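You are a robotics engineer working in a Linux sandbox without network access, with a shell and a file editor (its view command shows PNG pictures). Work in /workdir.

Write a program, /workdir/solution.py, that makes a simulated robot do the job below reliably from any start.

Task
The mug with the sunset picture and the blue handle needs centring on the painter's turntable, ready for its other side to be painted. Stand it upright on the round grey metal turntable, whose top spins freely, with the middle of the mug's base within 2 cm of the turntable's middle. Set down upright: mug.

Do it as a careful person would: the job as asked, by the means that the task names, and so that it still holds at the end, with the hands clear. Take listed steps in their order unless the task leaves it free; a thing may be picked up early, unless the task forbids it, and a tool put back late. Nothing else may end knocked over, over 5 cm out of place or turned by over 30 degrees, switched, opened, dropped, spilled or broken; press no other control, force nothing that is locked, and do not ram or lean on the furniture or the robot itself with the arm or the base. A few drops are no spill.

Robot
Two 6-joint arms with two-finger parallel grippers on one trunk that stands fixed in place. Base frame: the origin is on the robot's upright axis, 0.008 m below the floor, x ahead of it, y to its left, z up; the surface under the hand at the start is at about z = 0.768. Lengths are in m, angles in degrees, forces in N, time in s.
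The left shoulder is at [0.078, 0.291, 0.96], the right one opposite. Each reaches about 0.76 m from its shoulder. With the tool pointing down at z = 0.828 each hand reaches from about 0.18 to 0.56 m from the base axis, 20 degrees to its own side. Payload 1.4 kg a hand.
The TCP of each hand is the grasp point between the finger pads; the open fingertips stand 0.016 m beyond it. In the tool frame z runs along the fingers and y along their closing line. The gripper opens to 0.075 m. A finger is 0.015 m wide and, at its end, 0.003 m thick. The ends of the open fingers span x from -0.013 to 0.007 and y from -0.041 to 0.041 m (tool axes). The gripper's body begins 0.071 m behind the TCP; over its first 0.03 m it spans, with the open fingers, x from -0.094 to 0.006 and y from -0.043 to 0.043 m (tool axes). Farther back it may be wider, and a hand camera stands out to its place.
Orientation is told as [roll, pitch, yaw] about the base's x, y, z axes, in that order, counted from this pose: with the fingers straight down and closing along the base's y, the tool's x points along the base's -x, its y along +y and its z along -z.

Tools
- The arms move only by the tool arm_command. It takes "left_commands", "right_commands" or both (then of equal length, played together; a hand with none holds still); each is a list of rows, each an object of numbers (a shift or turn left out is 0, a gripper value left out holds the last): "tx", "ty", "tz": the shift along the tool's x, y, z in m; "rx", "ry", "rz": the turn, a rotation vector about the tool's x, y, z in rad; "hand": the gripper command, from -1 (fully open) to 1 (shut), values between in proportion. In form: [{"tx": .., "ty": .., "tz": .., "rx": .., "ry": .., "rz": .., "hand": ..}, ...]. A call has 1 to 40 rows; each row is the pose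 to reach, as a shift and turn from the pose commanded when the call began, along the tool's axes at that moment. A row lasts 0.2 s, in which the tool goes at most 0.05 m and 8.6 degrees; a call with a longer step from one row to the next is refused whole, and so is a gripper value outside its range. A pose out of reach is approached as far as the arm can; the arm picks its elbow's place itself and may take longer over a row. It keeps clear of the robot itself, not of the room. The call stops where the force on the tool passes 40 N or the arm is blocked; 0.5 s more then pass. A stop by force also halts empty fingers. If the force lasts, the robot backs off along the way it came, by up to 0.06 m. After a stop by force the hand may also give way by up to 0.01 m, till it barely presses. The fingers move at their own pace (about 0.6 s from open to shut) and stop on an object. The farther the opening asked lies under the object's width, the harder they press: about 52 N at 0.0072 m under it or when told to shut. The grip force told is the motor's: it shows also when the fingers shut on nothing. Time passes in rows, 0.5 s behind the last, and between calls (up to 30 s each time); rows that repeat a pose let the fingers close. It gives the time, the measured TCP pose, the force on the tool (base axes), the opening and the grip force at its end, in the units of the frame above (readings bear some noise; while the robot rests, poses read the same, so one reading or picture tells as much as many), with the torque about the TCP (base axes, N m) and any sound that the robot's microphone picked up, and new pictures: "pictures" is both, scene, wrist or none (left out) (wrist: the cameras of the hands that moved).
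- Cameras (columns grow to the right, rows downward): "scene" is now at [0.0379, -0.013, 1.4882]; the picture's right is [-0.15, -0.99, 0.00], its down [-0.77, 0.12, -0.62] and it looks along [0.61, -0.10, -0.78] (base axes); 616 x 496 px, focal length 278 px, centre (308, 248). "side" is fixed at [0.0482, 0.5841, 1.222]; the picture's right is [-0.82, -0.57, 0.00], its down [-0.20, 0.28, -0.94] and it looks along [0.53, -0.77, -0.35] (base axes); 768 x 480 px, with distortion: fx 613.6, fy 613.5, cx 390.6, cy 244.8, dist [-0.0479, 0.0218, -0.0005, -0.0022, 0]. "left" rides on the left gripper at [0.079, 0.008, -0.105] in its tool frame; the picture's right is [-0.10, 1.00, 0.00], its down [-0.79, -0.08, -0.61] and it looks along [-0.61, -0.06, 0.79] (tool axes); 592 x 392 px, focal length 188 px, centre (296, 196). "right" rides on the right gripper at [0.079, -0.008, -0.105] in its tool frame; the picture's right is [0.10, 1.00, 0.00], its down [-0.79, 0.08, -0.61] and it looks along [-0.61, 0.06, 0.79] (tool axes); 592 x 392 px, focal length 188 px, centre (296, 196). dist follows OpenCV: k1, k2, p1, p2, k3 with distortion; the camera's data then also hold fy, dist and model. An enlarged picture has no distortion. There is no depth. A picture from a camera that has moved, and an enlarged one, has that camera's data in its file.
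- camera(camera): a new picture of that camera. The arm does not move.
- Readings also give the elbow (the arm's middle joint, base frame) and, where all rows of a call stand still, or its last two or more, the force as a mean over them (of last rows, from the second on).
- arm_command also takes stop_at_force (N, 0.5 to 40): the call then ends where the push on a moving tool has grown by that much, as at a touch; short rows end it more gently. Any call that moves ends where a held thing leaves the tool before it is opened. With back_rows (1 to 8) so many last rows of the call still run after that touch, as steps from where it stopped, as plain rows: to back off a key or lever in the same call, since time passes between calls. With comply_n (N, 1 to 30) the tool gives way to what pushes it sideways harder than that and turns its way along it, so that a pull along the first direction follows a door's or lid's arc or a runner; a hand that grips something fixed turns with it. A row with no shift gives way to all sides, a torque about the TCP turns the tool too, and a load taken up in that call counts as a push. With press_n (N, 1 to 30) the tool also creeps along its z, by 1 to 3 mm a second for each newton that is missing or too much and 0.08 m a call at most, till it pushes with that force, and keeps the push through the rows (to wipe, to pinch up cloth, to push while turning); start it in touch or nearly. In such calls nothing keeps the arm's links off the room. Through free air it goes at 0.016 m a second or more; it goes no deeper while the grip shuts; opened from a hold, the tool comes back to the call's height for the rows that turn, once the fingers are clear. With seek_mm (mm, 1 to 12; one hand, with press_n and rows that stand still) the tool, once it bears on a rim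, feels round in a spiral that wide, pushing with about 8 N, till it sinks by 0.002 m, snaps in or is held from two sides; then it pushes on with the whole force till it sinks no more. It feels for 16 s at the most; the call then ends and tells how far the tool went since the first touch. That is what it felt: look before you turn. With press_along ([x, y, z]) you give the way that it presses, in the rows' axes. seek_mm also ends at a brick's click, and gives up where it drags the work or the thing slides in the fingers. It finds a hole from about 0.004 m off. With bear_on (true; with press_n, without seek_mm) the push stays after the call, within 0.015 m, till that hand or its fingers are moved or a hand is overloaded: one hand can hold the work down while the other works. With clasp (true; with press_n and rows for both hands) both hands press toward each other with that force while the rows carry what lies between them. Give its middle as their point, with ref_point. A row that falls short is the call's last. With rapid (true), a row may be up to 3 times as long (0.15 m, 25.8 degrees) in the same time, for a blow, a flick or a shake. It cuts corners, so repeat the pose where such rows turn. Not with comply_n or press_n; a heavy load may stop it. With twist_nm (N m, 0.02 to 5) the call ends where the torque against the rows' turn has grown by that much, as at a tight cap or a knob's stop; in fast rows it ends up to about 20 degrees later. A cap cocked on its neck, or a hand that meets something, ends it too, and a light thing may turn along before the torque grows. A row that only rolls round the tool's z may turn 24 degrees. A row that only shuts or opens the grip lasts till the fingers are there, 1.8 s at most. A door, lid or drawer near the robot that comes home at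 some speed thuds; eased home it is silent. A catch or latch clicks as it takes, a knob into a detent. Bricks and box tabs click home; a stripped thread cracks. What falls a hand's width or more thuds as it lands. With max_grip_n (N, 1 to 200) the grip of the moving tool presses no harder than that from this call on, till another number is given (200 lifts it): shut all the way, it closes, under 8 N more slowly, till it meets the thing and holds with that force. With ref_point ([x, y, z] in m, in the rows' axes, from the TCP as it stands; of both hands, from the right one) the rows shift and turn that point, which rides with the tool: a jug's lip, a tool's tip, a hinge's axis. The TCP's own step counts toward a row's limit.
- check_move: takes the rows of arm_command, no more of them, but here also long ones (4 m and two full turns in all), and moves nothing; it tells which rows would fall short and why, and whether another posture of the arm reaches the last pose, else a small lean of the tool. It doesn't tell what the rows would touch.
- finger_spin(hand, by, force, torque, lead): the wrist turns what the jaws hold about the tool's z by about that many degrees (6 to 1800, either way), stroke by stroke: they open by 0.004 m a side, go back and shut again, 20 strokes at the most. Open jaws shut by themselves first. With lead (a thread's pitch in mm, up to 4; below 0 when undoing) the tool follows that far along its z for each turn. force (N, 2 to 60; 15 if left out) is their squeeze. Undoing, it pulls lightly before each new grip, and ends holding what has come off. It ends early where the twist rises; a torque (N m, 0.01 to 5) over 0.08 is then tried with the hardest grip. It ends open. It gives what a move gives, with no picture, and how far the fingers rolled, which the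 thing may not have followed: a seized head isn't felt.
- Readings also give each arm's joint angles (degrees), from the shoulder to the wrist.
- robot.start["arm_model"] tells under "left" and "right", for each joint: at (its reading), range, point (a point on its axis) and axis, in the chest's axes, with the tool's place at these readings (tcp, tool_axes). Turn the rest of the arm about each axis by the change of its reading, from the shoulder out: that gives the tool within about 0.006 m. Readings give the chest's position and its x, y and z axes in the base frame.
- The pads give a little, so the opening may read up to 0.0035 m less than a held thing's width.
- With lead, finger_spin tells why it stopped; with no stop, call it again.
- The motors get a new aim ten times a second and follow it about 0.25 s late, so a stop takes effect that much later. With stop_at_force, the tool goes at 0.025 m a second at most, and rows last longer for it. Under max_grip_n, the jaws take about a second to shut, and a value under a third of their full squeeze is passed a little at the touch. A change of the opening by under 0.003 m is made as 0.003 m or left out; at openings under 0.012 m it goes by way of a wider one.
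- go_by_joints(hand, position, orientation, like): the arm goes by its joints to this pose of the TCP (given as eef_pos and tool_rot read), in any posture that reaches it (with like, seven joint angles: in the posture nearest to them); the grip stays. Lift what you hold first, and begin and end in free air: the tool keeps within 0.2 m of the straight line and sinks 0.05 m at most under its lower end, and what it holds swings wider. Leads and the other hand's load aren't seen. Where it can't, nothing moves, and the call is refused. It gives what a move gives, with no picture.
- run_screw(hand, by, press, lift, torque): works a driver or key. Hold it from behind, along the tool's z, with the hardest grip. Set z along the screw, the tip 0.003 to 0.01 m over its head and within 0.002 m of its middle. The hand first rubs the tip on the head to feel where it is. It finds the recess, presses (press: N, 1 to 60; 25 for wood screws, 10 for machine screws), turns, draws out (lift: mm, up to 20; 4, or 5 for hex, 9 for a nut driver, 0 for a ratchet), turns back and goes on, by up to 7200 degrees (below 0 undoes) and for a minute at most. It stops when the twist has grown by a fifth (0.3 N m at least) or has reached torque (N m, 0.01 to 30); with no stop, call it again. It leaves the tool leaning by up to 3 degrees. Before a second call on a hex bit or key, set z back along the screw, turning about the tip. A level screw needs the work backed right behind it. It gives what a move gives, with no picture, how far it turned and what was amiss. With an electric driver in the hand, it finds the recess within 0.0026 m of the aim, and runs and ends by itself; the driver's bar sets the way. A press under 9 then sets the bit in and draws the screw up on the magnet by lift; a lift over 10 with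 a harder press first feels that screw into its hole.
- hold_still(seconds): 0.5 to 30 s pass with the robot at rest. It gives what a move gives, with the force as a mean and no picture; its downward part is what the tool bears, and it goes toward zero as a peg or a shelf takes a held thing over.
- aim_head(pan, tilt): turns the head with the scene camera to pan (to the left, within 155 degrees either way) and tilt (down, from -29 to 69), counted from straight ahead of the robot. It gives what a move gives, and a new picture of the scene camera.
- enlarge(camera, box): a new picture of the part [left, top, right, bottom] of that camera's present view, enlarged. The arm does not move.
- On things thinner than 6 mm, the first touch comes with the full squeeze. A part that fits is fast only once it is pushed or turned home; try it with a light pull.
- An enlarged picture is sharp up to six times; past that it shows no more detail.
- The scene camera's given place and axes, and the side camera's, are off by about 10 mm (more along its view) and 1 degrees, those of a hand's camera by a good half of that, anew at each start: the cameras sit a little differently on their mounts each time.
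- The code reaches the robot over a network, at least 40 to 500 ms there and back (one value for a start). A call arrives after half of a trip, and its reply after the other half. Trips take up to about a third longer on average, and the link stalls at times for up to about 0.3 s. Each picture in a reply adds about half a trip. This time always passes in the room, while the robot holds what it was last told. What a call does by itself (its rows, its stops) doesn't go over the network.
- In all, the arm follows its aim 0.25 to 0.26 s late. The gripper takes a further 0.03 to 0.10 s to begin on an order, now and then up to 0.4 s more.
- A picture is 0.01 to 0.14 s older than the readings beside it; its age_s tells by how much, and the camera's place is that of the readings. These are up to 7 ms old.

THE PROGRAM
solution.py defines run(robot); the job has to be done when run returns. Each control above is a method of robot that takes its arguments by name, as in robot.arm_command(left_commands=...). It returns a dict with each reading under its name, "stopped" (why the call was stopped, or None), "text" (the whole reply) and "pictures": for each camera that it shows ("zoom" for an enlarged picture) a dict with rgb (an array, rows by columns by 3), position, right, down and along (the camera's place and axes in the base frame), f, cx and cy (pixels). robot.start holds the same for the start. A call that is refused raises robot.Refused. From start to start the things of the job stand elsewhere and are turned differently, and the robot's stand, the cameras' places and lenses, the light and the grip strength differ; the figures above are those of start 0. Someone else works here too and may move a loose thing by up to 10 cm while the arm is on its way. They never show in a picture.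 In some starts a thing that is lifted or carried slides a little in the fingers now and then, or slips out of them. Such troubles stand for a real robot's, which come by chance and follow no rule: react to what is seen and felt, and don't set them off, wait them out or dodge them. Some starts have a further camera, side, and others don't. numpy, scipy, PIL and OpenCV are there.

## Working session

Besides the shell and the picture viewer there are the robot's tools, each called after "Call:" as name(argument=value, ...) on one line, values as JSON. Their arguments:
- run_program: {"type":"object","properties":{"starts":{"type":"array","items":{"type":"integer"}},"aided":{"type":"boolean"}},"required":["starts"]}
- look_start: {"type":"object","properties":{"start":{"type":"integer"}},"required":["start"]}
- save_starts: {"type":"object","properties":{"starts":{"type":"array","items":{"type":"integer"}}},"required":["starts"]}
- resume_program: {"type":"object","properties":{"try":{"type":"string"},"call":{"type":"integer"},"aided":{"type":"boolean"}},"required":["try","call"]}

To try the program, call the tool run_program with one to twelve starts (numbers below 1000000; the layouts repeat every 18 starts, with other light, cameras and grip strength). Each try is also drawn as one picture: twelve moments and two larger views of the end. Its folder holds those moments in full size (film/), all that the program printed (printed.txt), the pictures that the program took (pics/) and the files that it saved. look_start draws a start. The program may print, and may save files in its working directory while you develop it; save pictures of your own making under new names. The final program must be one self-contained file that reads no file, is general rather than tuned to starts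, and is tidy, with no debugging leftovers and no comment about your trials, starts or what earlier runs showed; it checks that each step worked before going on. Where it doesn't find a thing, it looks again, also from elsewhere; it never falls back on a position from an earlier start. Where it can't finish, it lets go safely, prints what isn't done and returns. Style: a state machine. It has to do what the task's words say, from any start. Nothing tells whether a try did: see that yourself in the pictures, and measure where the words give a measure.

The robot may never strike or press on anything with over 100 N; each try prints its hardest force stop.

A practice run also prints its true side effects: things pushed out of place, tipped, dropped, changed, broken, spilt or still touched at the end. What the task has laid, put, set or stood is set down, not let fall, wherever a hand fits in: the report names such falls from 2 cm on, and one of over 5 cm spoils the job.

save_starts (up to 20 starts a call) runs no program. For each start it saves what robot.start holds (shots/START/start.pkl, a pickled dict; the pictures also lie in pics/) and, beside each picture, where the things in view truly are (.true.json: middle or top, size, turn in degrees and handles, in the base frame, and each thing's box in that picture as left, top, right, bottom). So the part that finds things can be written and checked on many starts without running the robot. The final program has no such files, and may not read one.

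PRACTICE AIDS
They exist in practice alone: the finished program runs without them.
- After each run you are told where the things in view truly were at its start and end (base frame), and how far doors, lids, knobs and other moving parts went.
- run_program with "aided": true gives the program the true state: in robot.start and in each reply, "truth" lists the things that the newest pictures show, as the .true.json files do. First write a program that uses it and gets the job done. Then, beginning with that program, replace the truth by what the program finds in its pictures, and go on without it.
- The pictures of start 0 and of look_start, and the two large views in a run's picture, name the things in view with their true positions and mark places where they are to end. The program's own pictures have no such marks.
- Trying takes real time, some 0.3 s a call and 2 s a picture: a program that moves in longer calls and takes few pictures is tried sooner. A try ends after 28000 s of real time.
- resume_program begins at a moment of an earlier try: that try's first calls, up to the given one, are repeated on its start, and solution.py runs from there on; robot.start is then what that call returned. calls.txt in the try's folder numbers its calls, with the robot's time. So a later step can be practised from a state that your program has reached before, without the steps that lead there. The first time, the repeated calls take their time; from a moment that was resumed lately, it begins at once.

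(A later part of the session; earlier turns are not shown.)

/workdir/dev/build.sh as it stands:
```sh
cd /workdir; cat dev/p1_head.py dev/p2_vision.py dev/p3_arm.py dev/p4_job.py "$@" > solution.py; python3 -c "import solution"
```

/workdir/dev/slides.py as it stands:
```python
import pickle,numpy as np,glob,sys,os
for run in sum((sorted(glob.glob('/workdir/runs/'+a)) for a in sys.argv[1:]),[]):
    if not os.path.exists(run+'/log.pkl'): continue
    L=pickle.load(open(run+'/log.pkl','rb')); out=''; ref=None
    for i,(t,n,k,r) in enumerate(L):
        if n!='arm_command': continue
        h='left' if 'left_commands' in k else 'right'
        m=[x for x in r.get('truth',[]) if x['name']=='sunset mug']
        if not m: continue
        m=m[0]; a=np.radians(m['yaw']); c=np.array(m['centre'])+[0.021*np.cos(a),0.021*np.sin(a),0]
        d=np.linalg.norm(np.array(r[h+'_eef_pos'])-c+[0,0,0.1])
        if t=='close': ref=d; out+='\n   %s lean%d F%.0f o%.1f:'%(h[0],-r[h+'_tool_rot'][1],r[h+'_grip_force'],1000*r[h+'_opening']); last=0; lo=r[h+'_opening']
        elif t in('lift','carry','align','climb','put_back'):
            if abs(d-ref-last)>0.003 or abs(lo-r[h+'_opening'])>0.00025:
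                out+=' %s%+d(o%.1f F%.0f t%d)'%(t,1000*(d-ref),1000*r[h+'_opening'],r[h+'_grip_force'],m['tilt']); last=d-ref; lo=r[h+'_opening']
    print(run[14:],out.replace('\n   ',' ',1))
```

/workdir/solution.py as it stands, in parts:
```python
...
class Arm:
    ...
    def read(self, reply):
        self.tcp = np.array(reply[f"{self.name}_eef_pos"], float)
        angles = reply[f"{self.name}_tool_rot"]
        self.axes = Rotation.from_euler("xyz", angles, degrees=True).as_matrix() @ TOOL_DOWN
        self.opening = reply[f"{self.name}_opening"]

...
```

```bash
cd /workdir; cat dev/p4_job.py
```

```text
# ---------------------------------------------------------------- the job

class Job:
    """The state machine: each state is a method that returns the next state, or None at the end.

    Places are kept as the head camera sees them; an arm's head_offset turns them into its readings.
    """

    def __init__(self, robot):
        self.robot = robot
        self.head = Head(robot)
        self.arms = [Arm(robot, "left"), Arm(robot, "right")]
        self.mug = None         # as last seen standing
        self.wheel = None       # the middle of the turntable's top
        self.spot = None        # where the mug is to go, if not onto the turntable
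        self.pinch = None
        self.pinch_pose = None
        self.in_hand = None     # the held mug, from the TCP in the tool's axes
        self.first_depth = 0.0  # how far under the rim the TCP was when the fingers shut
        self.was_set_down = True    # rather than having slipped to where it stands
        self.rounds = 0
        self.set_downs = 0
        self.mishaps = 0
        self.trouble = ""

    def run(self):
        state = self.survey
        while state is not None:
            try:
                state = state()
            except (Interrupted, self.robot.Refused) as mishap:
                print(f"{state.__name__} was interrupted: {mishap}")
                self.mishaps += 1
                self.trouble = f"the moves keep being interrupted ({mishap})"
                state = self.recover if self.mishaps < MOST_ROUNDS else self.give_up

    # ---- states

    def survey(self):
        """With both hands clear, find the mug and the turntable."""
        last_seen = [] if self.wheel is None else [self.wheel]
        self.mug = self.wheel = self.spot = None
        for eye in self.vantage_points():
            if self.mug is None:
                self.mug = eye.find_mug()
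            if self.wheel is None:
                raised = self.mug is not None and self.mug.base[2] > TABLE_Z + WHEEL_HEIGHT / 4
                self.wheel = eye.find_wheel(last_seen + [self.mug.base] if raised else last_seen)
            if self.mug is not None and self.wheel is not None:
                return self.inspect if self.mug_on_wheel else self.plan
        missing = "the turntable" if self.wheel is None else "an upright sunset mug"
        return self.fail(f"{missing} could not be found")

    def inspect(self):
        """Measure the mug against the turntable in one picture, once both have had time to rest."""
        self.robot.hold_still(seconds=2)
        mug = self.look_at_goal(self.mug)
        if mug is not None:
            self.mug = mug
        off = self.head.apart(self.mug.base, self.wheel)
        content = (off < WELL_CENTRED and self.was_set_down
                   or off < CENTRED and self.rounds >= MOST_ROUNDS // 2)
        if content and self.mug_on_wheel and angle_between(self.mug.axis, UP) < 8:
            print(f"Done: the mug stands on the turntable, {1000 * off:.0f} mm from its middle.")
            return None
        return self.plan

    def plan(self):
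        """Choose the hand, and whether the mug goes to the turntable at once."""
        self.rounds += 1
        if self.rounds > MOST_ROUNDS:
            return self.fail("too many attempts have failed")
        needs = {arm: lean_needed(arm, self.wheel + arm.head_offset) for arm in self.arms}
        placer = min(needs, key=needs.get)
        if needs[placer] > MOST_LEAN:
            return self.fail("the turntable is out of reach")
        self.pinch = self.easiest_pinch(max(EASY_LEAN, needs[placer]))
        if self.pinch is None and not self.mug_on_wheel:
            self.spot = self.handover_spot(placer)
        self.pinch = (self.pinch or self.easiest_pinch(MOST_LEAN)
                      or self.easiest_pinch(MOST_LEAN, outer_wall=False))
        if self.pinch is None:
            return self.fail("the mug is out of reach")
        self.arm = self.pinch.arm
        return self.approach

    def approach(self):
        """Follow the mug with the hand camera till it is at rest just under the fingers."""
        arm = self.arm
        if arm.opening < 0.95 * FULL_OPENING:
            arm.grip(FULL_OPENING)
        side, most_lean = self.pinch.side, min(max(self.pinch.lean, EASY_LEAN) + 6, MOST_LEAN)
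        rim = self.mug.rim + arm.head_offset
        tcp, axes = self.pinch.pose(rim)
        height, from_head = FAR_ABOVE, self.mug
        for _ in range(8):
            arm.move(arm.within_reach(tcp + height * UP, axes, 0.008), axes)
            seen = measure_mug(arm.look(), replace(self.mug, rim=rim))
            if seen is None:
                break
            # The mug stands upright, so its seeming lean is the error of the wrist's readings.
            skew = np.cross(seen.axis, UP)
            before, rim = rim, arm.tcp + turn(skew) @ (seen.rim - arm.tcp)
            at_rest = height == JUST_ABOVE and np.linalg.norm(rim - before) < 0.006
            if at_rest and np.linalg.norm(rim - from_head.rim) < MOST_HEAD_OFFSET:
                arm.head_offset = rim - from_head.rim
            self.mug = Mug(rim - arm.head_offset, UP, from_head.handle)
            ready = at_rest and self.pinch.lean >= lean_needed(arm, self.goal + arm.head_offset)
            if not ready:
                from_head = self.look_at_mug(self.mug) or from_head
                self.mug.handle = from_head.handle
                self.pinch = self.pinch_for(arm, side, most_lean)
                if self.pinch is None:
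                    break
            tcp, axes = self.pinch.pose(rim)
            ahead = np.cross(axes[:, 1], UP)
            axes = turn(-(skew @ ahead) * ahead) @ axes
            if ready:
                self.pinch_pose = tcp, axes
                return self.straddle
            height = JUST_ABOVE if apart(tcp, arm.tcp) < 0.05 else FAR_ABOVE
        return self.survey

    def straddle(self):
        """Lower the fingers to either side of the wall, and see that the mug is still there."""
        arm = self.arm
        tcp, axes = self.pinch_pose
        arm.grip(STRADDLE)
        arm.settle(tcp + (JUST_ABOVE - 0.007) * UP, axes, tries=1)
        if not self.mug_has_moved():
            arm.move(tcp, axes, 0.008)
            if not self.mug_has_moved() and arm.settle(tcp, axes, tries=2) < 0.009:
                return self.close
        return self.withdraw

    def close(self):
        """Shut the fingers, and see by their opening that the wall is well between them."""
        arm = self.arm
        arm.grip(0, 0)
        if not arm.pinches_wall or arm.opening < TIP_OPENING:
            return self.release
        self.note_in_hand(self.mug)
        self.first_depth = self.pinch_depth
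        self.set_downs = 0
        return self.lift

    def lift(self):
        """Raise the mug a little and see how it hangs."""
        self.arm.loaded, self.was_set_down = True, False
        self.bring(self.held.base + CARRY_GAP * UP, step=0.01, within=0.008)
        return self.put_back if self.has_slid(0.009) else self.carry

    def carry(self):
        """Take the mug, low over the table, to its spot or to the turntable's side."""
        base = self.mug.base
        way = level(self.goal - base)
        if self.spot is None:
            self.update_wheel(measure_wheel(self.head.watch(self.wheel, 0.16), self.wheel))
            way = level(self.wheel - base)
            way -= limited(way, WHEEL_BERTH)
        if np.linalg.norm(way) > 0.015:
            self.pinch.swing = 0
            self.bring(base + way + CARRY_GAP * UP, within=0.015, tries=1)
            if self.has_slid(0.013) and self.spot is None:
                return self.put_back
        return self.climb if self.spot is None else self.set_down

    def climb(self):
        """Raise the mug till its base is seen to clear the turntable, then go over the middle."""
        for _ in range(3):
            self.bring(level(self.held.base) + (self.wheel[2] + CARRY_GAP) * UP, step=0.012,
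                       within=0.008)
            if self.has_slid(0.018):
                break
            if self.held.base[2] > self.wheel[2] + HOVER_GAP:
                self.pinch.swing = 0
                self.bring(self.wheel + CARRY_GAP * UP, within=0.008)
                return self.align
        return self.put_back

    def align(self):
        """Hold the mug upright, close over the middle, as the head camera sees both."""
        for _ in range(5):
            self.update_held(self.look_at_goal(self.held))
            held = self.held
            if (apart(held.base, self.wheel) < 0.005 and angle_between(held.axis, UP) < 4
                    and held.base[2] < self.wheel[2] + HOVER_GAP + 0.006):
                break
            gap = HOVER_GAP if apart(held.base, self.wheel) < 0.04 else CARRY_GAP
            self.bring(self.wheel + gap * UP, step=0.01)
        return self.set_down if apart(self.held.base, self.wheel) < MUG_RADIUS else self.put_back

    def set_down(self):
        """Lower the mug till it stands, and look at it there before letting go."""
        arm = self.arm
        self.set_downs += 1
        self.bring(self.goal + TOUCH_GAP * UP, step=0.005, tries=1)
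        arm.relax(*self.carrying_pose(self.goal - 0.003 * UP))
        self.was_set_down = True
        if not arm.pinches_wall:
            return self.release
        mug = self.update_held(self.look_at_goal(self.held))
        if mug is None or self.set_downs >= 3:
            return self.release
        stands = mug.base[2] < self.goal[2] + 0.012
        if stands and (self.spot is not None or self.head.apart(mug.base, self.wheel) < 0.009):
            return self.release
        arm.loaded = True
        self.bring(level(mug.base) + (self.goal[2] + HOVER_GAP) * UP, step=0.01, within=0.006)
        return self.align if self.spot is None else self.set_down

    def put_back(self):
        """Take the mug back over the place where it stood."""
        self.spot, base = self.mug.base, self.held.base
        if apart(base, self.spot) > 0.02:
            if apart(base, self.wheel) > WHEEL_BERTH - 0.015:
                base = level(base) + (self.spot[2] + CARRY_GAP) * UP
                self.bring(base, step=0.012, tries=0)
            self.bring(level(self.spot) + base[2] * UP, within=0.015, tries=1)
        return self.set_down

    def release(self):
        arm = self.arm
        arm.loaded, self.in_hand = False, None
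        arm.grip(min(arm.opening + 0.005, STRADDLE), STRADDLE)
        if arm.opening < STRADDLE - 0.01:
            arm.grip(STRADDLE, STRADDLE)
        return self.withdraw

    def withdraw(self):
        """Draw the fingers straight up out of the mug."""
        self.arm.settle(self.arm.tcp + JUST_ABOVE * UP, self.arm.axes, 0.012, within=0.01, tries=2)
        return self.survey

    def recover(self):
        """After a stop: put the mug back if it is still held, else begin afresh."""
        if self.in_hand is not None and self.arm.pinches_wall:
            return self.put_back if self.arm.loaded else self.release
        return self.release if self.arm.opening < STRADDLE - 0.01 else self.survey

    def give_up(self):
        arm = self.arm
        try:
            if self.in_hand is not None and arm.pinches_wall:
                self.bring(level(self.mug.base) + self.held.base[2] * UP, tries=0)
                arm.relax(*self.carrying_pose(self.mug.base))
                self.release()
                self.withdraw()
            arm.park()
        except (Interrupted, self.robot.Refused) as mishap:
            print(f"The hand could not be cleared: {mishap}")
        print(f"Not done: the mug is not centred on the turntable, as {self.trouble}.")
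        return None

    def fail(self, trouble):
        self.trouble = trouble
        return self.give_up

    # ---- looking

    def vantage_points(self):
        """Yield cameras with fresh views: the head at several aims, then the hands' cameras."""
        for number, (pan, tilt) in enumerate(HEAD_AIMS):
            for arm in self.arms:
                arm.park(wide=number > 0)
            self.head.aim(pan, tilt)
            yield self.head
        for arm in self.arms:
            eye = Eye(self.robot, arm.name)
            for heading in (10, -50):
                arm.move(np.array([0.36, arm.outward * 0.2, TABLE_Z + 0.28]),
                         tool_axes(arm.outward * heading, 10))
                eye.look()
                yield eye
            arm.park()

    def look_at_mug(self, expected):
        return measure_mug(self.head.watch(expected.middle, 0.125), expected, 45)

    def mug_has_moved(self):
        mug = self.look_at_mug(self.mug)
        if mug is None:
            self.head.look()
            mug = self.head.find_mug()
        return mug is not None and self.head.apart(mug.rim, self.mug.rim) > 0.009

    def has_slid(self, allowed):
        """Look at the held mug: has it sunk by more than this in the fingers?"""
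        self.update_held(self.look_at_mug(self.held))
        return self.first_depth - self.pinch_depth > allowed or self.arm.opening < TIP_OPENING

    def update_wheel(self, top):
        if top is not None:
            self.wheel = top
        return top is not None

    def look_at_goal(self, expected):
        """Measure the mug near its goal, and the turntable anew in the same picture."""
        view = self.head.watch(self.goal + 0.05 * UP, 0.13)
        if self.spot is None and not self.update_wheel(measure_wheel(view, self.wheel)):
            self.head.look()
            self.update_wheel(self.head.find_wheel())
        return measure_mug(view, expected, 45)

    @property
    def goal(self):
        return self.wheel if self.spot is None else self.spot

    @property
    def mug_on_wheel(self):
        base = self.mug.base
        return apart(base, self.wheel) < WHEEL_RADIUS and abs(base[2] - self.wheel[2]) < 0.03

    # ---- choosing

    def pinch_for(self, arm, side, most_lean):
        mug = replace(self.mug, rim=self.mug.rim + arm.head_offset)
        wheel, goal = self.wheel + arm.head_offset, self.goal + arm.head_offset
        return best_pinch(arm, side, mug, wheel, goal, most_lean)

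    def easiest_pinch(self, most_lean, outer_wall=True):
        """Of both hands. At the wall on its arm's own side, a hand leaves the head a clear view."""
        pinches = (self.pinch_for(arm, arm.outward if outer_wall else -arm.outward, most_lean)
                   for arm in self.arms)
        return min(filter(None, pinches), key=lambda pinch: pinch.cost, default=None)

    def handover_spot(self, placer):
        """A bare place of the table that both hands reach with ease, or None."""
        def effort(spot):
            stretch = max(apart(spot, arm.pivot) for arm in self.arms)
            return max(stretch, 0.54) + 0.2 * apart(spot, self.mug.base)

        self.head.look()
        now = apart(self.mug.base, placer.pivot)
        return min((spot for spot in free_spots(self.head.view, self.mug)
                    if apart(spot, self.wheel) > WHEEL_BERTH + 0.01
                    and apart(spot, placer.pivot) < now - 0.04), key=effort, default=None)

    # ---- the mug in the hand

    def note_in_hand(self, mug):
        arm = self.arm
        parts = (mug.rim + arm.head_offset - arm.tcp, mug.axis, mug.handle)
        self.in_hand = Mug(*(arm.axes.T @ part for part in parts))

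    def update_held(self, mug):
        """Take over a sighting of the held mug if it has the fingers on its wall, else None."""
        if mug is None:
            return None
        fingers = self.arm.tcp - self.arm.head_offset - (mug.rim - min(PINCH_DEPTHS) * mug.axis)
        if np.linalg.norm(fingers - PINCH_RADIUS * across(mug.axis, fingers)[0]) > 0.035:
            return None
        self.note_in_hand(mug)
        return mug

    @property
    def pinch_depth(self):
        return self.in_hand.rim @ self.in_hand.axis

    @property
    def held(self):
        arm, mug = self.arm, self.in_hand
        return Mug(arm.tcp + arm.axes @ mug.rim - arm.head_offset,
                   arm.axes @ mug.axis, arm.axes @ mug.handle)

    def carrying_pose(self, base):
        """The tool's pose that has the held mug's base there, as upright as the reach allows."""
        base = base + self.arm.head_offset
        plain = self.pinch.pose(base + MUG_HEIGHT * UP)[1]
        righting = np.cross(plain @ self.in_hand.axis, UP)
        for share in np.linspace(1, 0, 11):
            axes = turn(share * righting) @ plain
            tcp = base - axes @ self.in_hand.base
            if self.arm.reaches(tcp, axes, 0.006):
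                break
        return tcp, axes

    def bring(self, base, **how):
        self.arm.settle(*self.carrying_pose(base), **how)


def run(robot):
    Job(robot).run()
```

```bash
cd /workdir; cat dev/p2_vision.py
```

```text
# ---------------------------------------------------------------- geometry

def unit(v):
    return v / np.maximum(np.linalg.norm(v, axis=-1, keepdims=True), 1e-12)


def level(v):
    return np.array([v[0], v[1], 0.0])


def apart(a, b):
    """Distance between two points as seen from above."""
    return float(np.hypot(a[0] - b[0], a[1] - b[1]))


def towards(degrees):
    a = np.radians(degrees)
    return np.stack([np.cos(a), np.sin(a), np.zeros_like(a)], axis=-1)


def bearing(v):
    return float(np.degrees(np.arctan2(v[1], v[0])))


def wrap(degrees):
    return (degrees + 180) % 360 - 180


def angle_between(a, b):
    return float(np.degrees(np.arccos(np.clip(unit(a) @ unit(b), -1, 1))))


def turn(vector):
    return Rotation.from_rotvec(vector).as_matrix()


def turn_vector(matrix):
    return Rotation.from_matrix(matrix).as_rotvec()


def limited(v, length):
    return v * min(1.0, length / max(np.linalg.norm(v), 1e-12))


def across(axis, hint):
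    """Two unit vectors at right angles to axis, the first as near to hint as can be."""
    first = unit(hint - (hint @ axis) * axis)
    return first, np.cross(axis, first)


# ---------------------------------------------------------------- pictures

class View:
    """A picture, balanced so that the table is white, with its pinhole camera."""

    def __init__(self, picture):
        self.position = np.array(picture["position"], float)
        self.axes = np.array([picture[k] for k in ("right", "down", "along")], float)
        self.f = float(picture["f"])
        self.centre = np.array([picture["cx"], picture["cy"]], float) - 0.5
        rgb = cv2.GaussianBlur(np.asarray(picture["rgb"], np.float32), (0, 0), 0.8)
        self.size = np.array(rgb.shape[1::-1])
        some = rgb[::4, ::4].reshape(-1, 3)
        ranked = some[np.argsort(some.sum(1))]
        self.rgb = rgb / np.maximum(np.median(ranked[len(ranked) // 2:], axis=0), 1)
        red, green, blue = cv2.split(self.rgb)
        self.grey = (red + green + blue) / 3
        self.blueness = (blue - red) / (blue + red + 0.1)
        self.blue = (self.blueness > 0.27).astype(np.uint8)
        self.orange = ((self.blueness < -0.25) & (red > 0.5)).astype(np.uint8)
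        self.black = ((self.grey < 0.42) & (np.abs(self.blueness) < 0.15)).astype(np.uint8)

    def project(self, points):
        q = (points - self.position) @ self.axes.T
        return self.centre + self.f * q[..., :2] / np.maximum(q[..., 2:], 1e-3)

    def scale(self, points):
        """Pixels per metre at these points."""
        return self.f / np.maximum((points - self.position) @ self.axes[2], 1e-3)

    def rays(self, pixels):
        q = (np.asarray(pixels, float) - self.centre) / self.f
        return unit(q @ self.axes[:2] + self.axes[2])

    def shows(self, pixels, margin=0):
        return np.all((pixels >= margin) & (pixels <= self.size - 1 - margin), axis=-1)

    @staticmethod
    def sample(image, pixels):
        grid = np.clip(pixels, -1e4, 1e4).astype(np.float32).reshape(len(pixels), -1, 2)
        values = cv2.remap(np.asarray(image, np.float32), grid, None, cv2.INTER_LINEAR,
                           borderMode=cv2.BORDER_REPLICATE)
        return values.reshape(pixels.shape[:-1] + image.shape[2:])


class Plan:
    """A square of a level plane, on which a picture can be laid as if seen from above."""

    def __init__(self, view, middle, half, cell):
        steps = np.arange(-half, half + cell / 2, cell)
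        x, y = np.meshgrid(steps, steps)
        self.cell = cell
        self.points = middle + np.dstack([x, y, np.zeros_like(x)])
        self.pixels = view.project(self.points)
        self.seen = view.shows(self.pixels)

    def lay(self, image):
        return View.sample(image, self.pixels)

    def ring_mean(self, laid, inner, outer):
        """For each cell, the mean of the cells between two distances from it."""
        n = int(np.ceil(outer / self.cell))
        distance = np.hypot(*np.mgrid[-n:n + 1, -n:n + 1]) * self.cell
        ring = ((distance >= inner) & (distance <= outer)).astype(np.float32)
        return cv2.filter2D(laid, -1, ring / ring.sum())

    def peaks(self, score, least, spacing, count):
        score = np.where(self.seen, score, -np.inf)
        found = []
        while len(found) < count and score.max() > least:
            found.append(self.points[np.unravel_index(np.argmax(score), score.shape)])
            score[np.linalg.norm(self.points - found[-1], axis=2) < spacing] = -np.inf
        return found


def circle_outline(view, centre, axis, radius, angles, rounding=0.0):
    """Pixels and outward normals of a circle whose edge is rounded; angle 0 faces the camera."""
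    near, side = across(axis, view.position - centre)
    cos, sin = np.cos(angles)[:, None], np.sin(angles)[:, None]
    points = centre + (radius - rounding) * (cos * near + sin * side)
    pixels = view.project(points)
    along = unit(view.project(points + 1e-4 * (cos * side - sin * near)) - pixels)
    normals = along[:, ::-1] * [-1, 1]
    return pixels + normals * rounding * view.scale(points)[:, None], normals


def strongest_along(strength, offsets):
    """For each row of strengths, the place and height of its peak; nearer peaks count more."""
    rows = np.arange(len(strength))
    favoured = strength * np.exp(-0.5 * (offsets / offsets[-1]) ** 2)
    best = 1 + np.argmax(favoured[:, 1:-1], axis=1)
    before, peak, after = (strength[rows, best + k] for k in (-1, 0, 1))
    shift = np.clip(0.5 * (after - before) / np.maximum(2 * peak - before - after, 1e-6), -1, 1)
    return offsets[best] + shift * (offsets[1] - offsets[0]), peak


def fit_pose(misfit, centre, axis, tolerance):
    """The centre and axis of a round thing that make misfit(centre, axis) least."""
    basis = np.array(across(axis, np.eye(3)[np.argmin(np.abs(axis))]))

    def pose(x):
        return centre + 0.01 * x[:3], unit(axis + 0.1 * x[3:] @ basis)

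    fit = least_squares(lambda x: misfit(*pose(x)), np.zeros(5), loss="cauchy",
                        f_scale=tolerance, max_nfev=12, ftol=1e-3)
    return pose(fit.x)


# ---------------------------------------------------------------- the mug

RIM_ANGLES = np.linspace(0, 2 * np.pi, 72, endpoint=False)


@dataclass
class Mug:
    rim: np.ndarray         # the middle of its opening
    axis: np.ndarray        # from its base to its opening
    handle: np.ndarray      # from its axis to its handle; None while unknown

    @property
    def base(self):
        return self.rim - MUG_HEIGHT * self.axis

    @property
    def middle(self):
        return self.rim - MUG_HEIGHT / 2 * self.axis


def rim_outline(view, rim, axis):
    return circle_outline(view, rim - LIP_RADIUS * axis, axis, MUG_RADIUS, RIM_ANGLES, LIP_RADIUS)


def mug_outline(view, rim, axis):
    """The rim, then the near edge of the base and both flanks."""
    near, side = across(axis, view.position - rim)
    edge = np.arccos(MUG_RADIUS / max((view.position - rim) @ near, 1.1 * MUG_RADIUS))
    parts = [rim_outline(view, rim, axis),
             circle_outline(view, rim - (MUG_HEIGHT - FOOT_RADIUS) * axis, axis, MUG_RADIUS,
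                            np.linspace(-edge, edge, 24), FOOT_RADIUS)]
    for angle in (-edge, edge):
        out = np.cos(angle) * near + np.sin(angle) * side
        points = rim + MUG_RADIUS * out - np.linspace(0.15, 0.9, 14)[:, None] * MUG_HEIGHT * axis
        pixels = view.project(points)
        normal = unit(pixels[-1] - pixels[0])[::-1] * [1, -1] * np.sign(angle)
        parts.append((pixels, np.tile(normal, (len(pixels), 1))))
    return tuple(np.concatenate(part) for part in zip(*parts))


def patch_borders(mask, least_area):
    """The borders of a mask's patches, the largest first."""
    borders = cv2.findContours(mask, cv2.RETR_EXTERNAL, cv2.CHAIN_APPROX_NONE)[0]
    return sorted((b for b in borders if cv2.contourArea(b) >= least_area),
                  key=cv2.contourArea, reverse=True)


def stout_part(patch):
    """A patch without its specks of gloss and its thin limbs, such as the mug's handle."""
    patch = cv2.morphologyEx(patch, cv2.MORPH_CLOSE, np.ones((3, 3)))
    _, labels, stats, _ = cv2.connectedComponentsWithStats(1 - patch, connectivity=4)
    patch = patch | (stats[:, cv2.CC_STAT_AREA] < 0.02 * patch.sum())[labels]
    depth = cv2.distanceTransform(patch, cv2.DIST_L2, 5)
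    radius = 0.45 * depth.max()
    from_core = cv2.distanceTransform((depth <= radius).astype(np.uint8), cv2.DIST_L2, 5)
    return patch & (from_core <= radius + 1.5)


def blue_patches(view, least_area):
    """For the largest blue patches: the border, and its convex part that no gripper cuts off."""
    patches = patch_borders(view.blue, least_area)[:4]
    filled = cv2.drawContours(np.zeros_like(view.blue), patches, -1, 1, -1)
    gripper = cv2.morphologyEx(view.black & (1 - filled), cv2.MORPH_OPEN, np.ones((3, 3)))
    cut_off = cv2.dilate(gripper, np.ones((7, 7)))
    for whole in patches:
        patch = view.blue & cv2.drawContours(np.zeros_like(view.blue), [whole], -1, 1, -1)
        for border in patch_borders(stout_part(patch), least_area)[:1] + [whole]:
            hull = cv2.drawContours(np.zeros_like(patch), [cv2.convexHull(border)], -1, 1, 4)
            border = border[::1 + len(border) // 200, 0]
            free = border[(hull > cut_off)[border[:, 1], border[:, 0]] & view.shows(border, 2)]
            if len(free) >= 20:
                yield border, free


def rim_from_patch(view, border, free, expected_axis):
    """The rim whose outline follows the free border of a blue patch."""
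    rays = view.rays(border)
    widest = np.arccos(np.clip((rays @ rays.T).min(), -1, 1))
    rim = view.position + unit(rays.mean(0)) * MUG_RADIUS / np.sin(widest / 2)
    axis = expected_axis

    def misfit(rim, axis):
        pixels, normals = rim_outline(view, rim, axis)
        nearest = np.argmin((pixels ** 2).sum(1) - 2 * free @ pixels.T, axis=1)
        return np.r_[((free - pixels[nearest]) * normals[nearest]).sum(1),
                     8 * tolerance * (axis - expected_axis)]

    for tolerance in view.scale(rim) * np.array([0.005, 0.002, 0.0007]):
        rim, axis = fit_pose(misfit, rim, axis, tolerance)
    return rim, axis


def rim_support(view, rim, axis):
    """The share of the rim that shows as an edge of blue: of all of it, and of its open part."""
    pixels, normals = rim_outline(view, rim, axis)
    step = normals * max(2.0, 0.0018 * view.scale(rim))
    inside, outside = (view.sample(view.blueness, pixels + k * step) for k in (-1, 1))
    hidden = sum(view.sample(view.black, pixels + k * step) for k in (1, 2)) > 0.9
    in_view = view.shows(pixels, 2) & ~hidden
    edge = in_view & (inside > 0.2) & (outside < 0.15) & (inside - outside > 0.15)
    return edge.mean(), edge.sum() / max(in_view.sum(), 1)


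def snap_mug(view, rim, axis):
    """Draw the whole outline of the mug onto the edges of the picture."""
    unlined = cv2.morphologyEx(view.rgb, cv2.MORPH_CLOSE, np.ones((5, 5)))
    for reach in (0.006, 0.003, 0.002):
        reach = max(3.0, reach * view.scale(rim))
        pixels, normals = mug_outline(view, rim, axis)
        offsets = np.linspace(-reach, reach, 2 * int(reach) + 3)
        lines = pixels[:, None] + offsets[:, None] * normals[:, None]
        at_rim = np.gradient(view.sample(view.rgb, lines[:len(RIM_ANGLES)]), offsets, axis=1)
        at_body = np.gradient(view.sample(unlined, lines[len(RIM_ANGLES):]), offsets, axis=1)
        strength = np.r_[at_rim @ [1.5, 0, -0.75], np.linalg.norm(at_body, axis=2)]
        found, peak = strongest_along(strength, offsets)
        open_view = view.shows(pixels, 3) & (view.sample(view.black, lines)[:, -2:].mean(1) < 0.5)
        weight = open_view * np.clip(peak / 0.08, 0, 1)
        edges = pixels + found[:, None] * normals
        rim, axis = fit_pose(
            lambda c, a: weight * ((mug_outline(view, c, a)[0] - edges) * normals).sum(1),
            rim, axis, reach / 4)
    return rim, axis


def handle_direction(view, rim, axis, known):
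    """The way round the mug in which a handle covers the most blue; if hidden, the known one."""
    near, side = across(axis, view.position - rim)
    out = np.cos(RIM_ANGLES)[:, None] * near + np.sin(RIM_ANGLES)[:, None] * side
    bow = np.linspace(-1.3, 1.3, 15)[:, None]
    points = (rim + (0.03 * np.sin(bow) - 0.046) * axis
              + out[:, None] * (0.046 + (HANDLE_REACH - 0.051) * np.cos(bow)))
    sight = points + np.linspace(0, 0.15, 30)[:, None, None, None] * unit(view.position - points)
    depth = (rim - sight) @ axis
    off_axis = np.linalg.norm(np.cross(sight - rim, axis), axis=-1)
    behind = ((off_axis < MUG_RADIUS) & (depth > 0) & (depth < MUG_HEIGHT)).any(0)
    pixels = view.project(points)
    blue = cv2.GaussianBlur(view.blue.astype(np.float32), (0, 0), 0.002 * view.scale(rim))
    counted = ~behind & view.shows(pixels) & (view.sample(view.black, pixels) < 0.5)
    cover = (counted * (view.sample(blue, pixels) - 0.6)).sum(1)
    return known if known is not None and cover.max() < 1.5 else out[np.argmax(cover)]


def measure_mug(view, expected, most_lean=25):
    """The mug, known by its blue opening, or None."""
    def merit(pose):
        rim, axis = pose
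        of_all, of_open = rim_support(view, rim, axis)
        likely = (of_all > 0.45 and of_open > 0.65 and abs(rim[2] - expected.rim[2]) < 0.11
                  and angle_between(axis, expected.axis) < most_lean)
        return likely * view.scale(rim) * of_all * of_open ** 3

    poses = [rim_from_patch(view, border, free, expected.axis)
             for border, free in blue_patches(view, (0.014 * view.scale(expected.rim)) ** 2)]
    best = max(poses + [snap_mug(view, expected.rim, expected.axis)], key=merit)
    if merit(best) == 0:
        return None
    snapped = snap_mug(view, *best)
    rim, axis = snapped if merit(snapped) > 0.6 * merit(best) else best
    return Mug(rim, axis, handle_direction(view, rim, axis, expected.handle))


def mug_candidates(view, table_z):
    """Places that look like a blue opening, best those with the sunset's orange beside it."""
    plan = Plan(view, np.array([0.55, 0.0, table_z + MUG_HEIGHT]), 0.6, 0.004)
    blue = plan.ring_mean(plan.lay(view.blue), 0, MUG_RADIUS)
    orange = plan.ring_mean(plan.lay(view.orange), MUG_RADIUS, 2 * MUG_RADIUS)
    return plan.peaks(blue * (1 + 5 * np.minimum(orange, 0.06)), 0.2, 0.12, 3)


# ---------------------------------------------------------------- the turntable

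def wheel_candidates(view, table_z):
    """Places that look like a plain grey disc, best those with an orange mark in the middle."""
    plan = Plan(view, np.array([0.55, 0.0, table_z + WHEEL_HEIGHT]), 0.6, 0.004)
    grey = plan.lay(view.grey)
    plain = plan.lay((np.abs(view.blueness) < 0.12) & (view.grey > 0.35))
    share = plan.ring_mean(plain, 0.03, WHEEL_RADIUS - 0.008)
    mean, square = (plan.ring_mean(plain * grey ** k, 0.03, WHEEL_RADIUS - 0.008)
                    / np.maximum(share, 0.01) for k in (1, 2))
    around = plan.ring_mean(np.maximum(grey, 0.7), WHEEL_RADIUS + 0.004, WHEEL_RADIUS + 0.04)
    spread = np.sqrt(np.maximum(square - mean ** 2, 0))
    mark = plan.ring_mean(plan.lay(view.orange), 0, 0.015)
    score = np.minimum(around - mean, 0.2) - spread + 0.5 * mark * share ** 4
    near = np.linalg.norm(plan.points[..., :2], axis=2) < 0.95
    return plan.peaks(np.where(near & (share > 0.4) & (around > 0.78), score, -1), 0.0, 0.1, 3)


def measure_wheel(view, expected):
    """The middle of the turntable's top, from its engraved rings, or None."""
    lines = cv2.morphologyEx(view.grey, cv2.MORPH_BLACKHAT, np.ones((5, 5))) / (view.grey + 0.05)
    plain = cv2.erode(((np.abs(view.blueness) < 0.2) & (view.grey > 0.25)).astype(np.uint8),
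                      np.ones((7, 7)))
    lines = np.minimum(lines, 0.25) * plain

    plan = Plan(view, expected, 0.15, 0.001)
    laid = plan.lay(lines)
    distance = np.hypot(*np.mgrid[-90:91, -90:91]) * plan.cell
    best = -np.inf
    for size in np.arange(0.92, 1.085, 0.02):
        pattern = sum(np.exp(-0.5 * ((distance - size * r) / 0.0012) ** 2) for r in WHEEL_RINGS)
        score = cv2.filter2D(laid, -1, (pattern - pattern.mean()).astype(np.float32))
        if score.max() > best:
            best = score.max()
            place = plan.points[np.unravel_index(np.argmax(score), score.shape)]
            top = view.position + (place - view.position) / size

    def outline(centre, axis):
        rings = [circle_outline(view, centre, axis, r, RIM_ANGLES) for r in WHEEL_RINGS[1:]]
        return tuple(np.concatenate(part) for part in zip(*rings))

    axis = UP
    for reach in (7, 4, 4):
        pixels, normals = outline(top, axis)
        offsets = np.arange(-reach, reach + 1.0)
        strength = view.sample(lines, pixels[:, None] + offsets[:, None] * normals[:, None])
        found, peak = strongest_along(strength, offsets)
        clear = view.shows(pixels, 3) & (peak > max(0.025, 2 * np.median(strength)))
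        marks = pixels + found[:, None] * normals
        top, axis = fit_pose(lambda c, a: clear * ((outline(c, a)[0] - marks) * normals).sum(1),
                             top, axis, reach / 5)
    outer = slice(len(RIM_ANGLES), None)
    clear, on_rings = clear[outer], (clear & (np.abs(found) < 1))[outer]
    if on_rings.mean() < 0.3 or on_rings.sum() < 0.7 * clear.sum() or angle_between(axis, UP) > 8:
        return None
    return top


# ---------------------------------------------------------------- the hand camera's mount

def mount_error(view, tcp, axes, opening):
    """How far the hand camera sits from its given place (tool axes), by the fingertips, or None."""
    span = (opening + FINGER_END) * axes[:, 1]
    middle = tcp + axes @ FINGERTIP
    across_px, down_px = np.meshgrid(np.arange(-25, 25, 0.25), np.arange(-25, 35, 0.25))
    rays = []
    for end in (middle - span / 2, middle + span / 2):
        pixels = view.project(end) + np.dstack([across_px, down_px])
        window = view.sample(view.grey, pixels)
        finger, ground = np.percentile(window[-40:], 10), np.percentile(window[:120], 30)
        dark = (window < (finger + ground) / 2).astype(np.uint8)
        count, labels, stats, _ = cv2.connectedComponentsWithStats(dark)
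        if count < 2 or ground < 1.5 * finger or view.sample(view.blue, pixels).mean() > 0.02:
            return None
        rows, columns = np.nonzero(labels == 1 + np.argmax(stats[1:, cv2.CC_STAT_AREA]))
        tip = columns[rows <= rows.min() + 6]
        if rows.min() == 0 or np.ptp(tip) > 32:
            return None
        rays.append(view.rays(pixels[rows.min(), int(round(tip.mean()))]))
    system = np.c_[-rays[0], rays[1]]
    lengths = np.linalg.lstsq(system, span, rcond=None)[0]
    error = middle - view.position - lengths @ np.array(rays) / 2
    if np.linalg.norm(system @ lengths - span) > 0.0025 or np.linalg.norm(error) > 0.03:
        return None
    return axes.T @ error


# ---------------------------------------------------------------- the table

def free_spots(view, mug):
    """Bare places of the table to which the mug can be taken in a straight line."""
    plan = Plan(view, mug.base, 0.45, 0.004)
    laid = plan.lay(view.rgb)
    window = np.ones((3, 3))
    highest, lowest = cv2.dilate(laid, window), cv2.erode(laid, window)
    taken = (((highest - lowest) / (highest + 0.1)).max(2) > 0.16) | (laid.min(2) < 0.45)
    ring = towards(np.arange(0, 360, 20))
    shape = np.r_[mug.base + (MUG_RADIUS + 0.025) * ring, mug.rim + (MUG_RADIUS + 0.02) * ring,
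                  mug.base + 0.06 * mug.handle + 0.04 * ring,
                  mug.rim + 0.06 * mug.handle + 0.04 * ring]
    own = cv2.fillConvexPoly(np.zeros_like(view.blue),
                             cv2.convexHull(view.project(shape).astype(np.int32)), 1)
    free = (~taken | (plan.lay(own) > 0)) & plan.seen
    room = cv2.distanceTransform(free.astype(np.uint8), cv2.DIST_L2, 5) * plan.cell
    cells = 5 * np.argwhere(room[::5, ::5] > HANDLE_REACH)
    middle = len(room) // 2
    ways = np.rint(middle + np.linspace(0, 1, 60)[:, None, None] * (cells - middle)).astype(int)
    passable = room[ways[..., 0], ways[..., 1]].min(0) > 0.035
    return [plan.points[row, column] for row, column in cells[passable]]
```

```bash
cd /workdir; cat dev/harness.py; python3 dev/slides.py '014*'; ls runs | tail -30
```

```text
# ======== development harness
import pickle, sys, time
class Proxy:
    def __init__(s, robot):
        s._r=robot; s.start=robot.start; s.Refused=robot.Refused; s.log=[('start','start',{},robot.start)]; s.job=None; s.n=0
    def __getattr__(s, name):
        f=getattr(s._r,name)
        def call(**kw):
            fr=sys._getframe(1); st=[]
            while fr and fr.f_code.co_name!='run': st.append(fr.f_code.co_name); fr=fr.f_back
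            rep=f(**kw); s.n+=1; tag=st[-1] if st else ''
            s.log.append((tag,name,kw,rep))
            T={t['name']:t for t in rep.get('truth',[])}; m=T.get('sunset mug'); w=T.get('middle of the banding wheel'); tr=''
            if m:
                a=np.radians(m['yaw']); c=np.array(m['centre'])+[0.021*np.cos(a),0.021*np.sin(a),-0.048]
                tr=' | mug %s y%d t%d'%(_mm(c),m['yaw'],m['tilt'])
            if w: tr+=' w%d'%w['yaw']
            if name=='arm_command':
                h='left' if 'left_commands' in kw else 'right'
                extra=[l for l in rep['text'].split('\n') if 'sound' in l or 'heard' in l]
                print('#%d %s/%s %s t%.0f %s %s o%.1f'%(s.n,tag,st[1] if len(st)>2 else st[0],h[0],rep['t'],_mm(rep[h+'_eef_pos']),np.round(rep[h+'_tool_rot']).astype(int),1000*rep[h+'_opening'])+tr,rep['stopped'] or '',*extra)
            return rep
        return call
def _mm(v): return str(np.round(np.array(v)*1000).astype(int).tolist()).replace(',','')
def _wrap(name,fmt):
    f=globals()[name]
    def g(*a,**k):
        r=f(*a,**k); print('   ',name,None if r is None else fmt(r)); return r
    globals()[name]=g
_wrap('measure_mug',lambda m:'base %s lean %s h%d'%(_mm(m.base),np.round(np.degrees(m.axis[:2]),1),bearing(m.handle)))
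_wrap('measure_wheel',_mm)
_wrap('best_pinch',lambda p:(p.arm.name,p.lean,p.side,p.swing))
def run(robot):
    p=Proxy(robot)
    out=sys.stdout; sys.stdout=open('trace.txt','w')
    try:
        job=Job(p); p.job=job
        hs=job.has_slid
        def has_slid(a):
            r=hs(a); print('    slid %.0f'%(1000*(job.first_depth-job.pinch_depth)),r); return r
        job.has_slid=has_slid
        if 'EXTRA' in globals(): EXTRA(job)
        job.run()
    finally:
        sys.stdout.close(); sys.stdout=out
        pickle.dump(p.log,open('log.pkl','wb'))
        seq=[]
        for e in p.log[1:]:
            if not seq or seq[-1]!=e[0]: seq.append(e[0])
        print(' '.join(seq).replace('survey approach straddle close lift carry climb align set_down release withdraw','[cycle]').replace('survey plan approach straddle close lift carry set_down release withdraw','[relay]'),'| None:',sum('measure_mug' in l and 'None' in l for l in open('trace.txt')))
        print(''.join(l[:90].strip()+'\n' for l in open('trace.txt') if l[0] not in '# '),end='')
014_start51  r lean28 F60 o7.2: carry+5(o6.8 F60 t2)
   l lean40 F60 o8.0: carry+31(o3.6 F60 t5) put_back+33(o3.2 F60 t2)
   l lean40 F60 o8.0: lift+32(o5.2 F42 t4) lift+29(o4.4 F60 t2)
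   l lean40 F60 o8.0: climb+3(o7.6 F60 t2) climb+3(o7.2 F60 t3)
014_start52  l lean42 F56 o8.7: lift+33(o3.9 F56 t3) lift+32(o3.6 F56 t3)
   l lean42 F56 o9.2: lift+16(o12.0 F1 t4)
   l lean42 F56 o9.0: lift+2(o8.7 F56 t1) lift+3(o8.4 F56 t1) climb+2(o7.6 F55 t3) climb+0(o7.6 F56 t0)
014_start53  r lean28 F53 o6.8: carry+6(o6.8 F52 t1)
   l lean30 F52 o6.8: carry+8(o9.9 F4 t7) climb+13(o5.4 F52 t14) put_back+22(o5.1 F52 t2)
   l lean28 F52 o6.8: lift+3(o6.8 F52 t2) align+0(o6.8 F52 t1)
014_start54  l lean31 F52 o6.8: climb-3(o6.8 F52 t1)
014_start55  l lean36 F60 o7.1: climb+3(o7.0 F60 t0)
014_start56  l lean44 F60 o9.7: lift+3(o8.6 F60 t2) climb+0(o8.6 F61 t1)
014_start57  l lean52 F57 o11.1: lift+3(o10.7 F57 t2) align+0(o10.7 F58 t1)
014_start58  l lean39 F58 o9.3: lift+2(o8.2 F58 t3) align+0(o8.2 F58 t1)
014_start59  l lean48 F60 o9.1: lift+5(o7.6 F60 t6) carry+1(o7.6 F60 t1) climb+2(o7.1 F60 t3)
014_start60  l lean30 F53 o7.3:
014_start61  l lean27 F52 o7.3: climb-5(o7.3 F51 t2)
014_start62  l lean47 F53 o10.3: lift+3(o8.5 F54 t5) carry+62(o0.0 F40 t0)
   l lean28 F53 o6.7: climb+3(o6.7 F53 t0)
013_start38
013_start40
013_start41
013_start44
013_start45
013_start49
014_start51
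014_start52
014_start53
014_start54
014_start55
014_start56
014_start57
014_start58
014_start59
014_start60
014_start61
014_start62
015_start63
015_start64
015_start65
015_start66
015_start67
015_start68
015_start69
015_start70
015_start71
015_start72
015_start73
015_start74
```

```bash
cd /workdir; sh dev/build.sh; wc solution.py; awk 'length>100' solution.py; python3 -m pyflakes solution.py 2>&1 | head; python3 - <<'E'
import re
s=open('/workdir/solution.py').read()
names=set(re.findall(r'def (\w+)',s))|set(re.findall(r'\b([A-Z][A-Z_]{2,})\b',s))
for n in sorted(names):
    if len(re.findall(r'\b'+n+r'\b',s))<2: print('unused',n)
E
```

```text
 1136  5934 51377 solution.py
                and (mug.middle[2] > wheel[2] + 0.02 or apart(finger, wheel) > WHEEL_RADIUS + 0.015))
python3.13: No module named pyflakes
unused BORDER_REPLICATE
unused CHAIN_APPROX_NONE
unused INTER_LINEAR
unused MORPH_BLACKHAT
unused MORPH_OPEN
unused RETR_EXTERNAL
unused wrap
```

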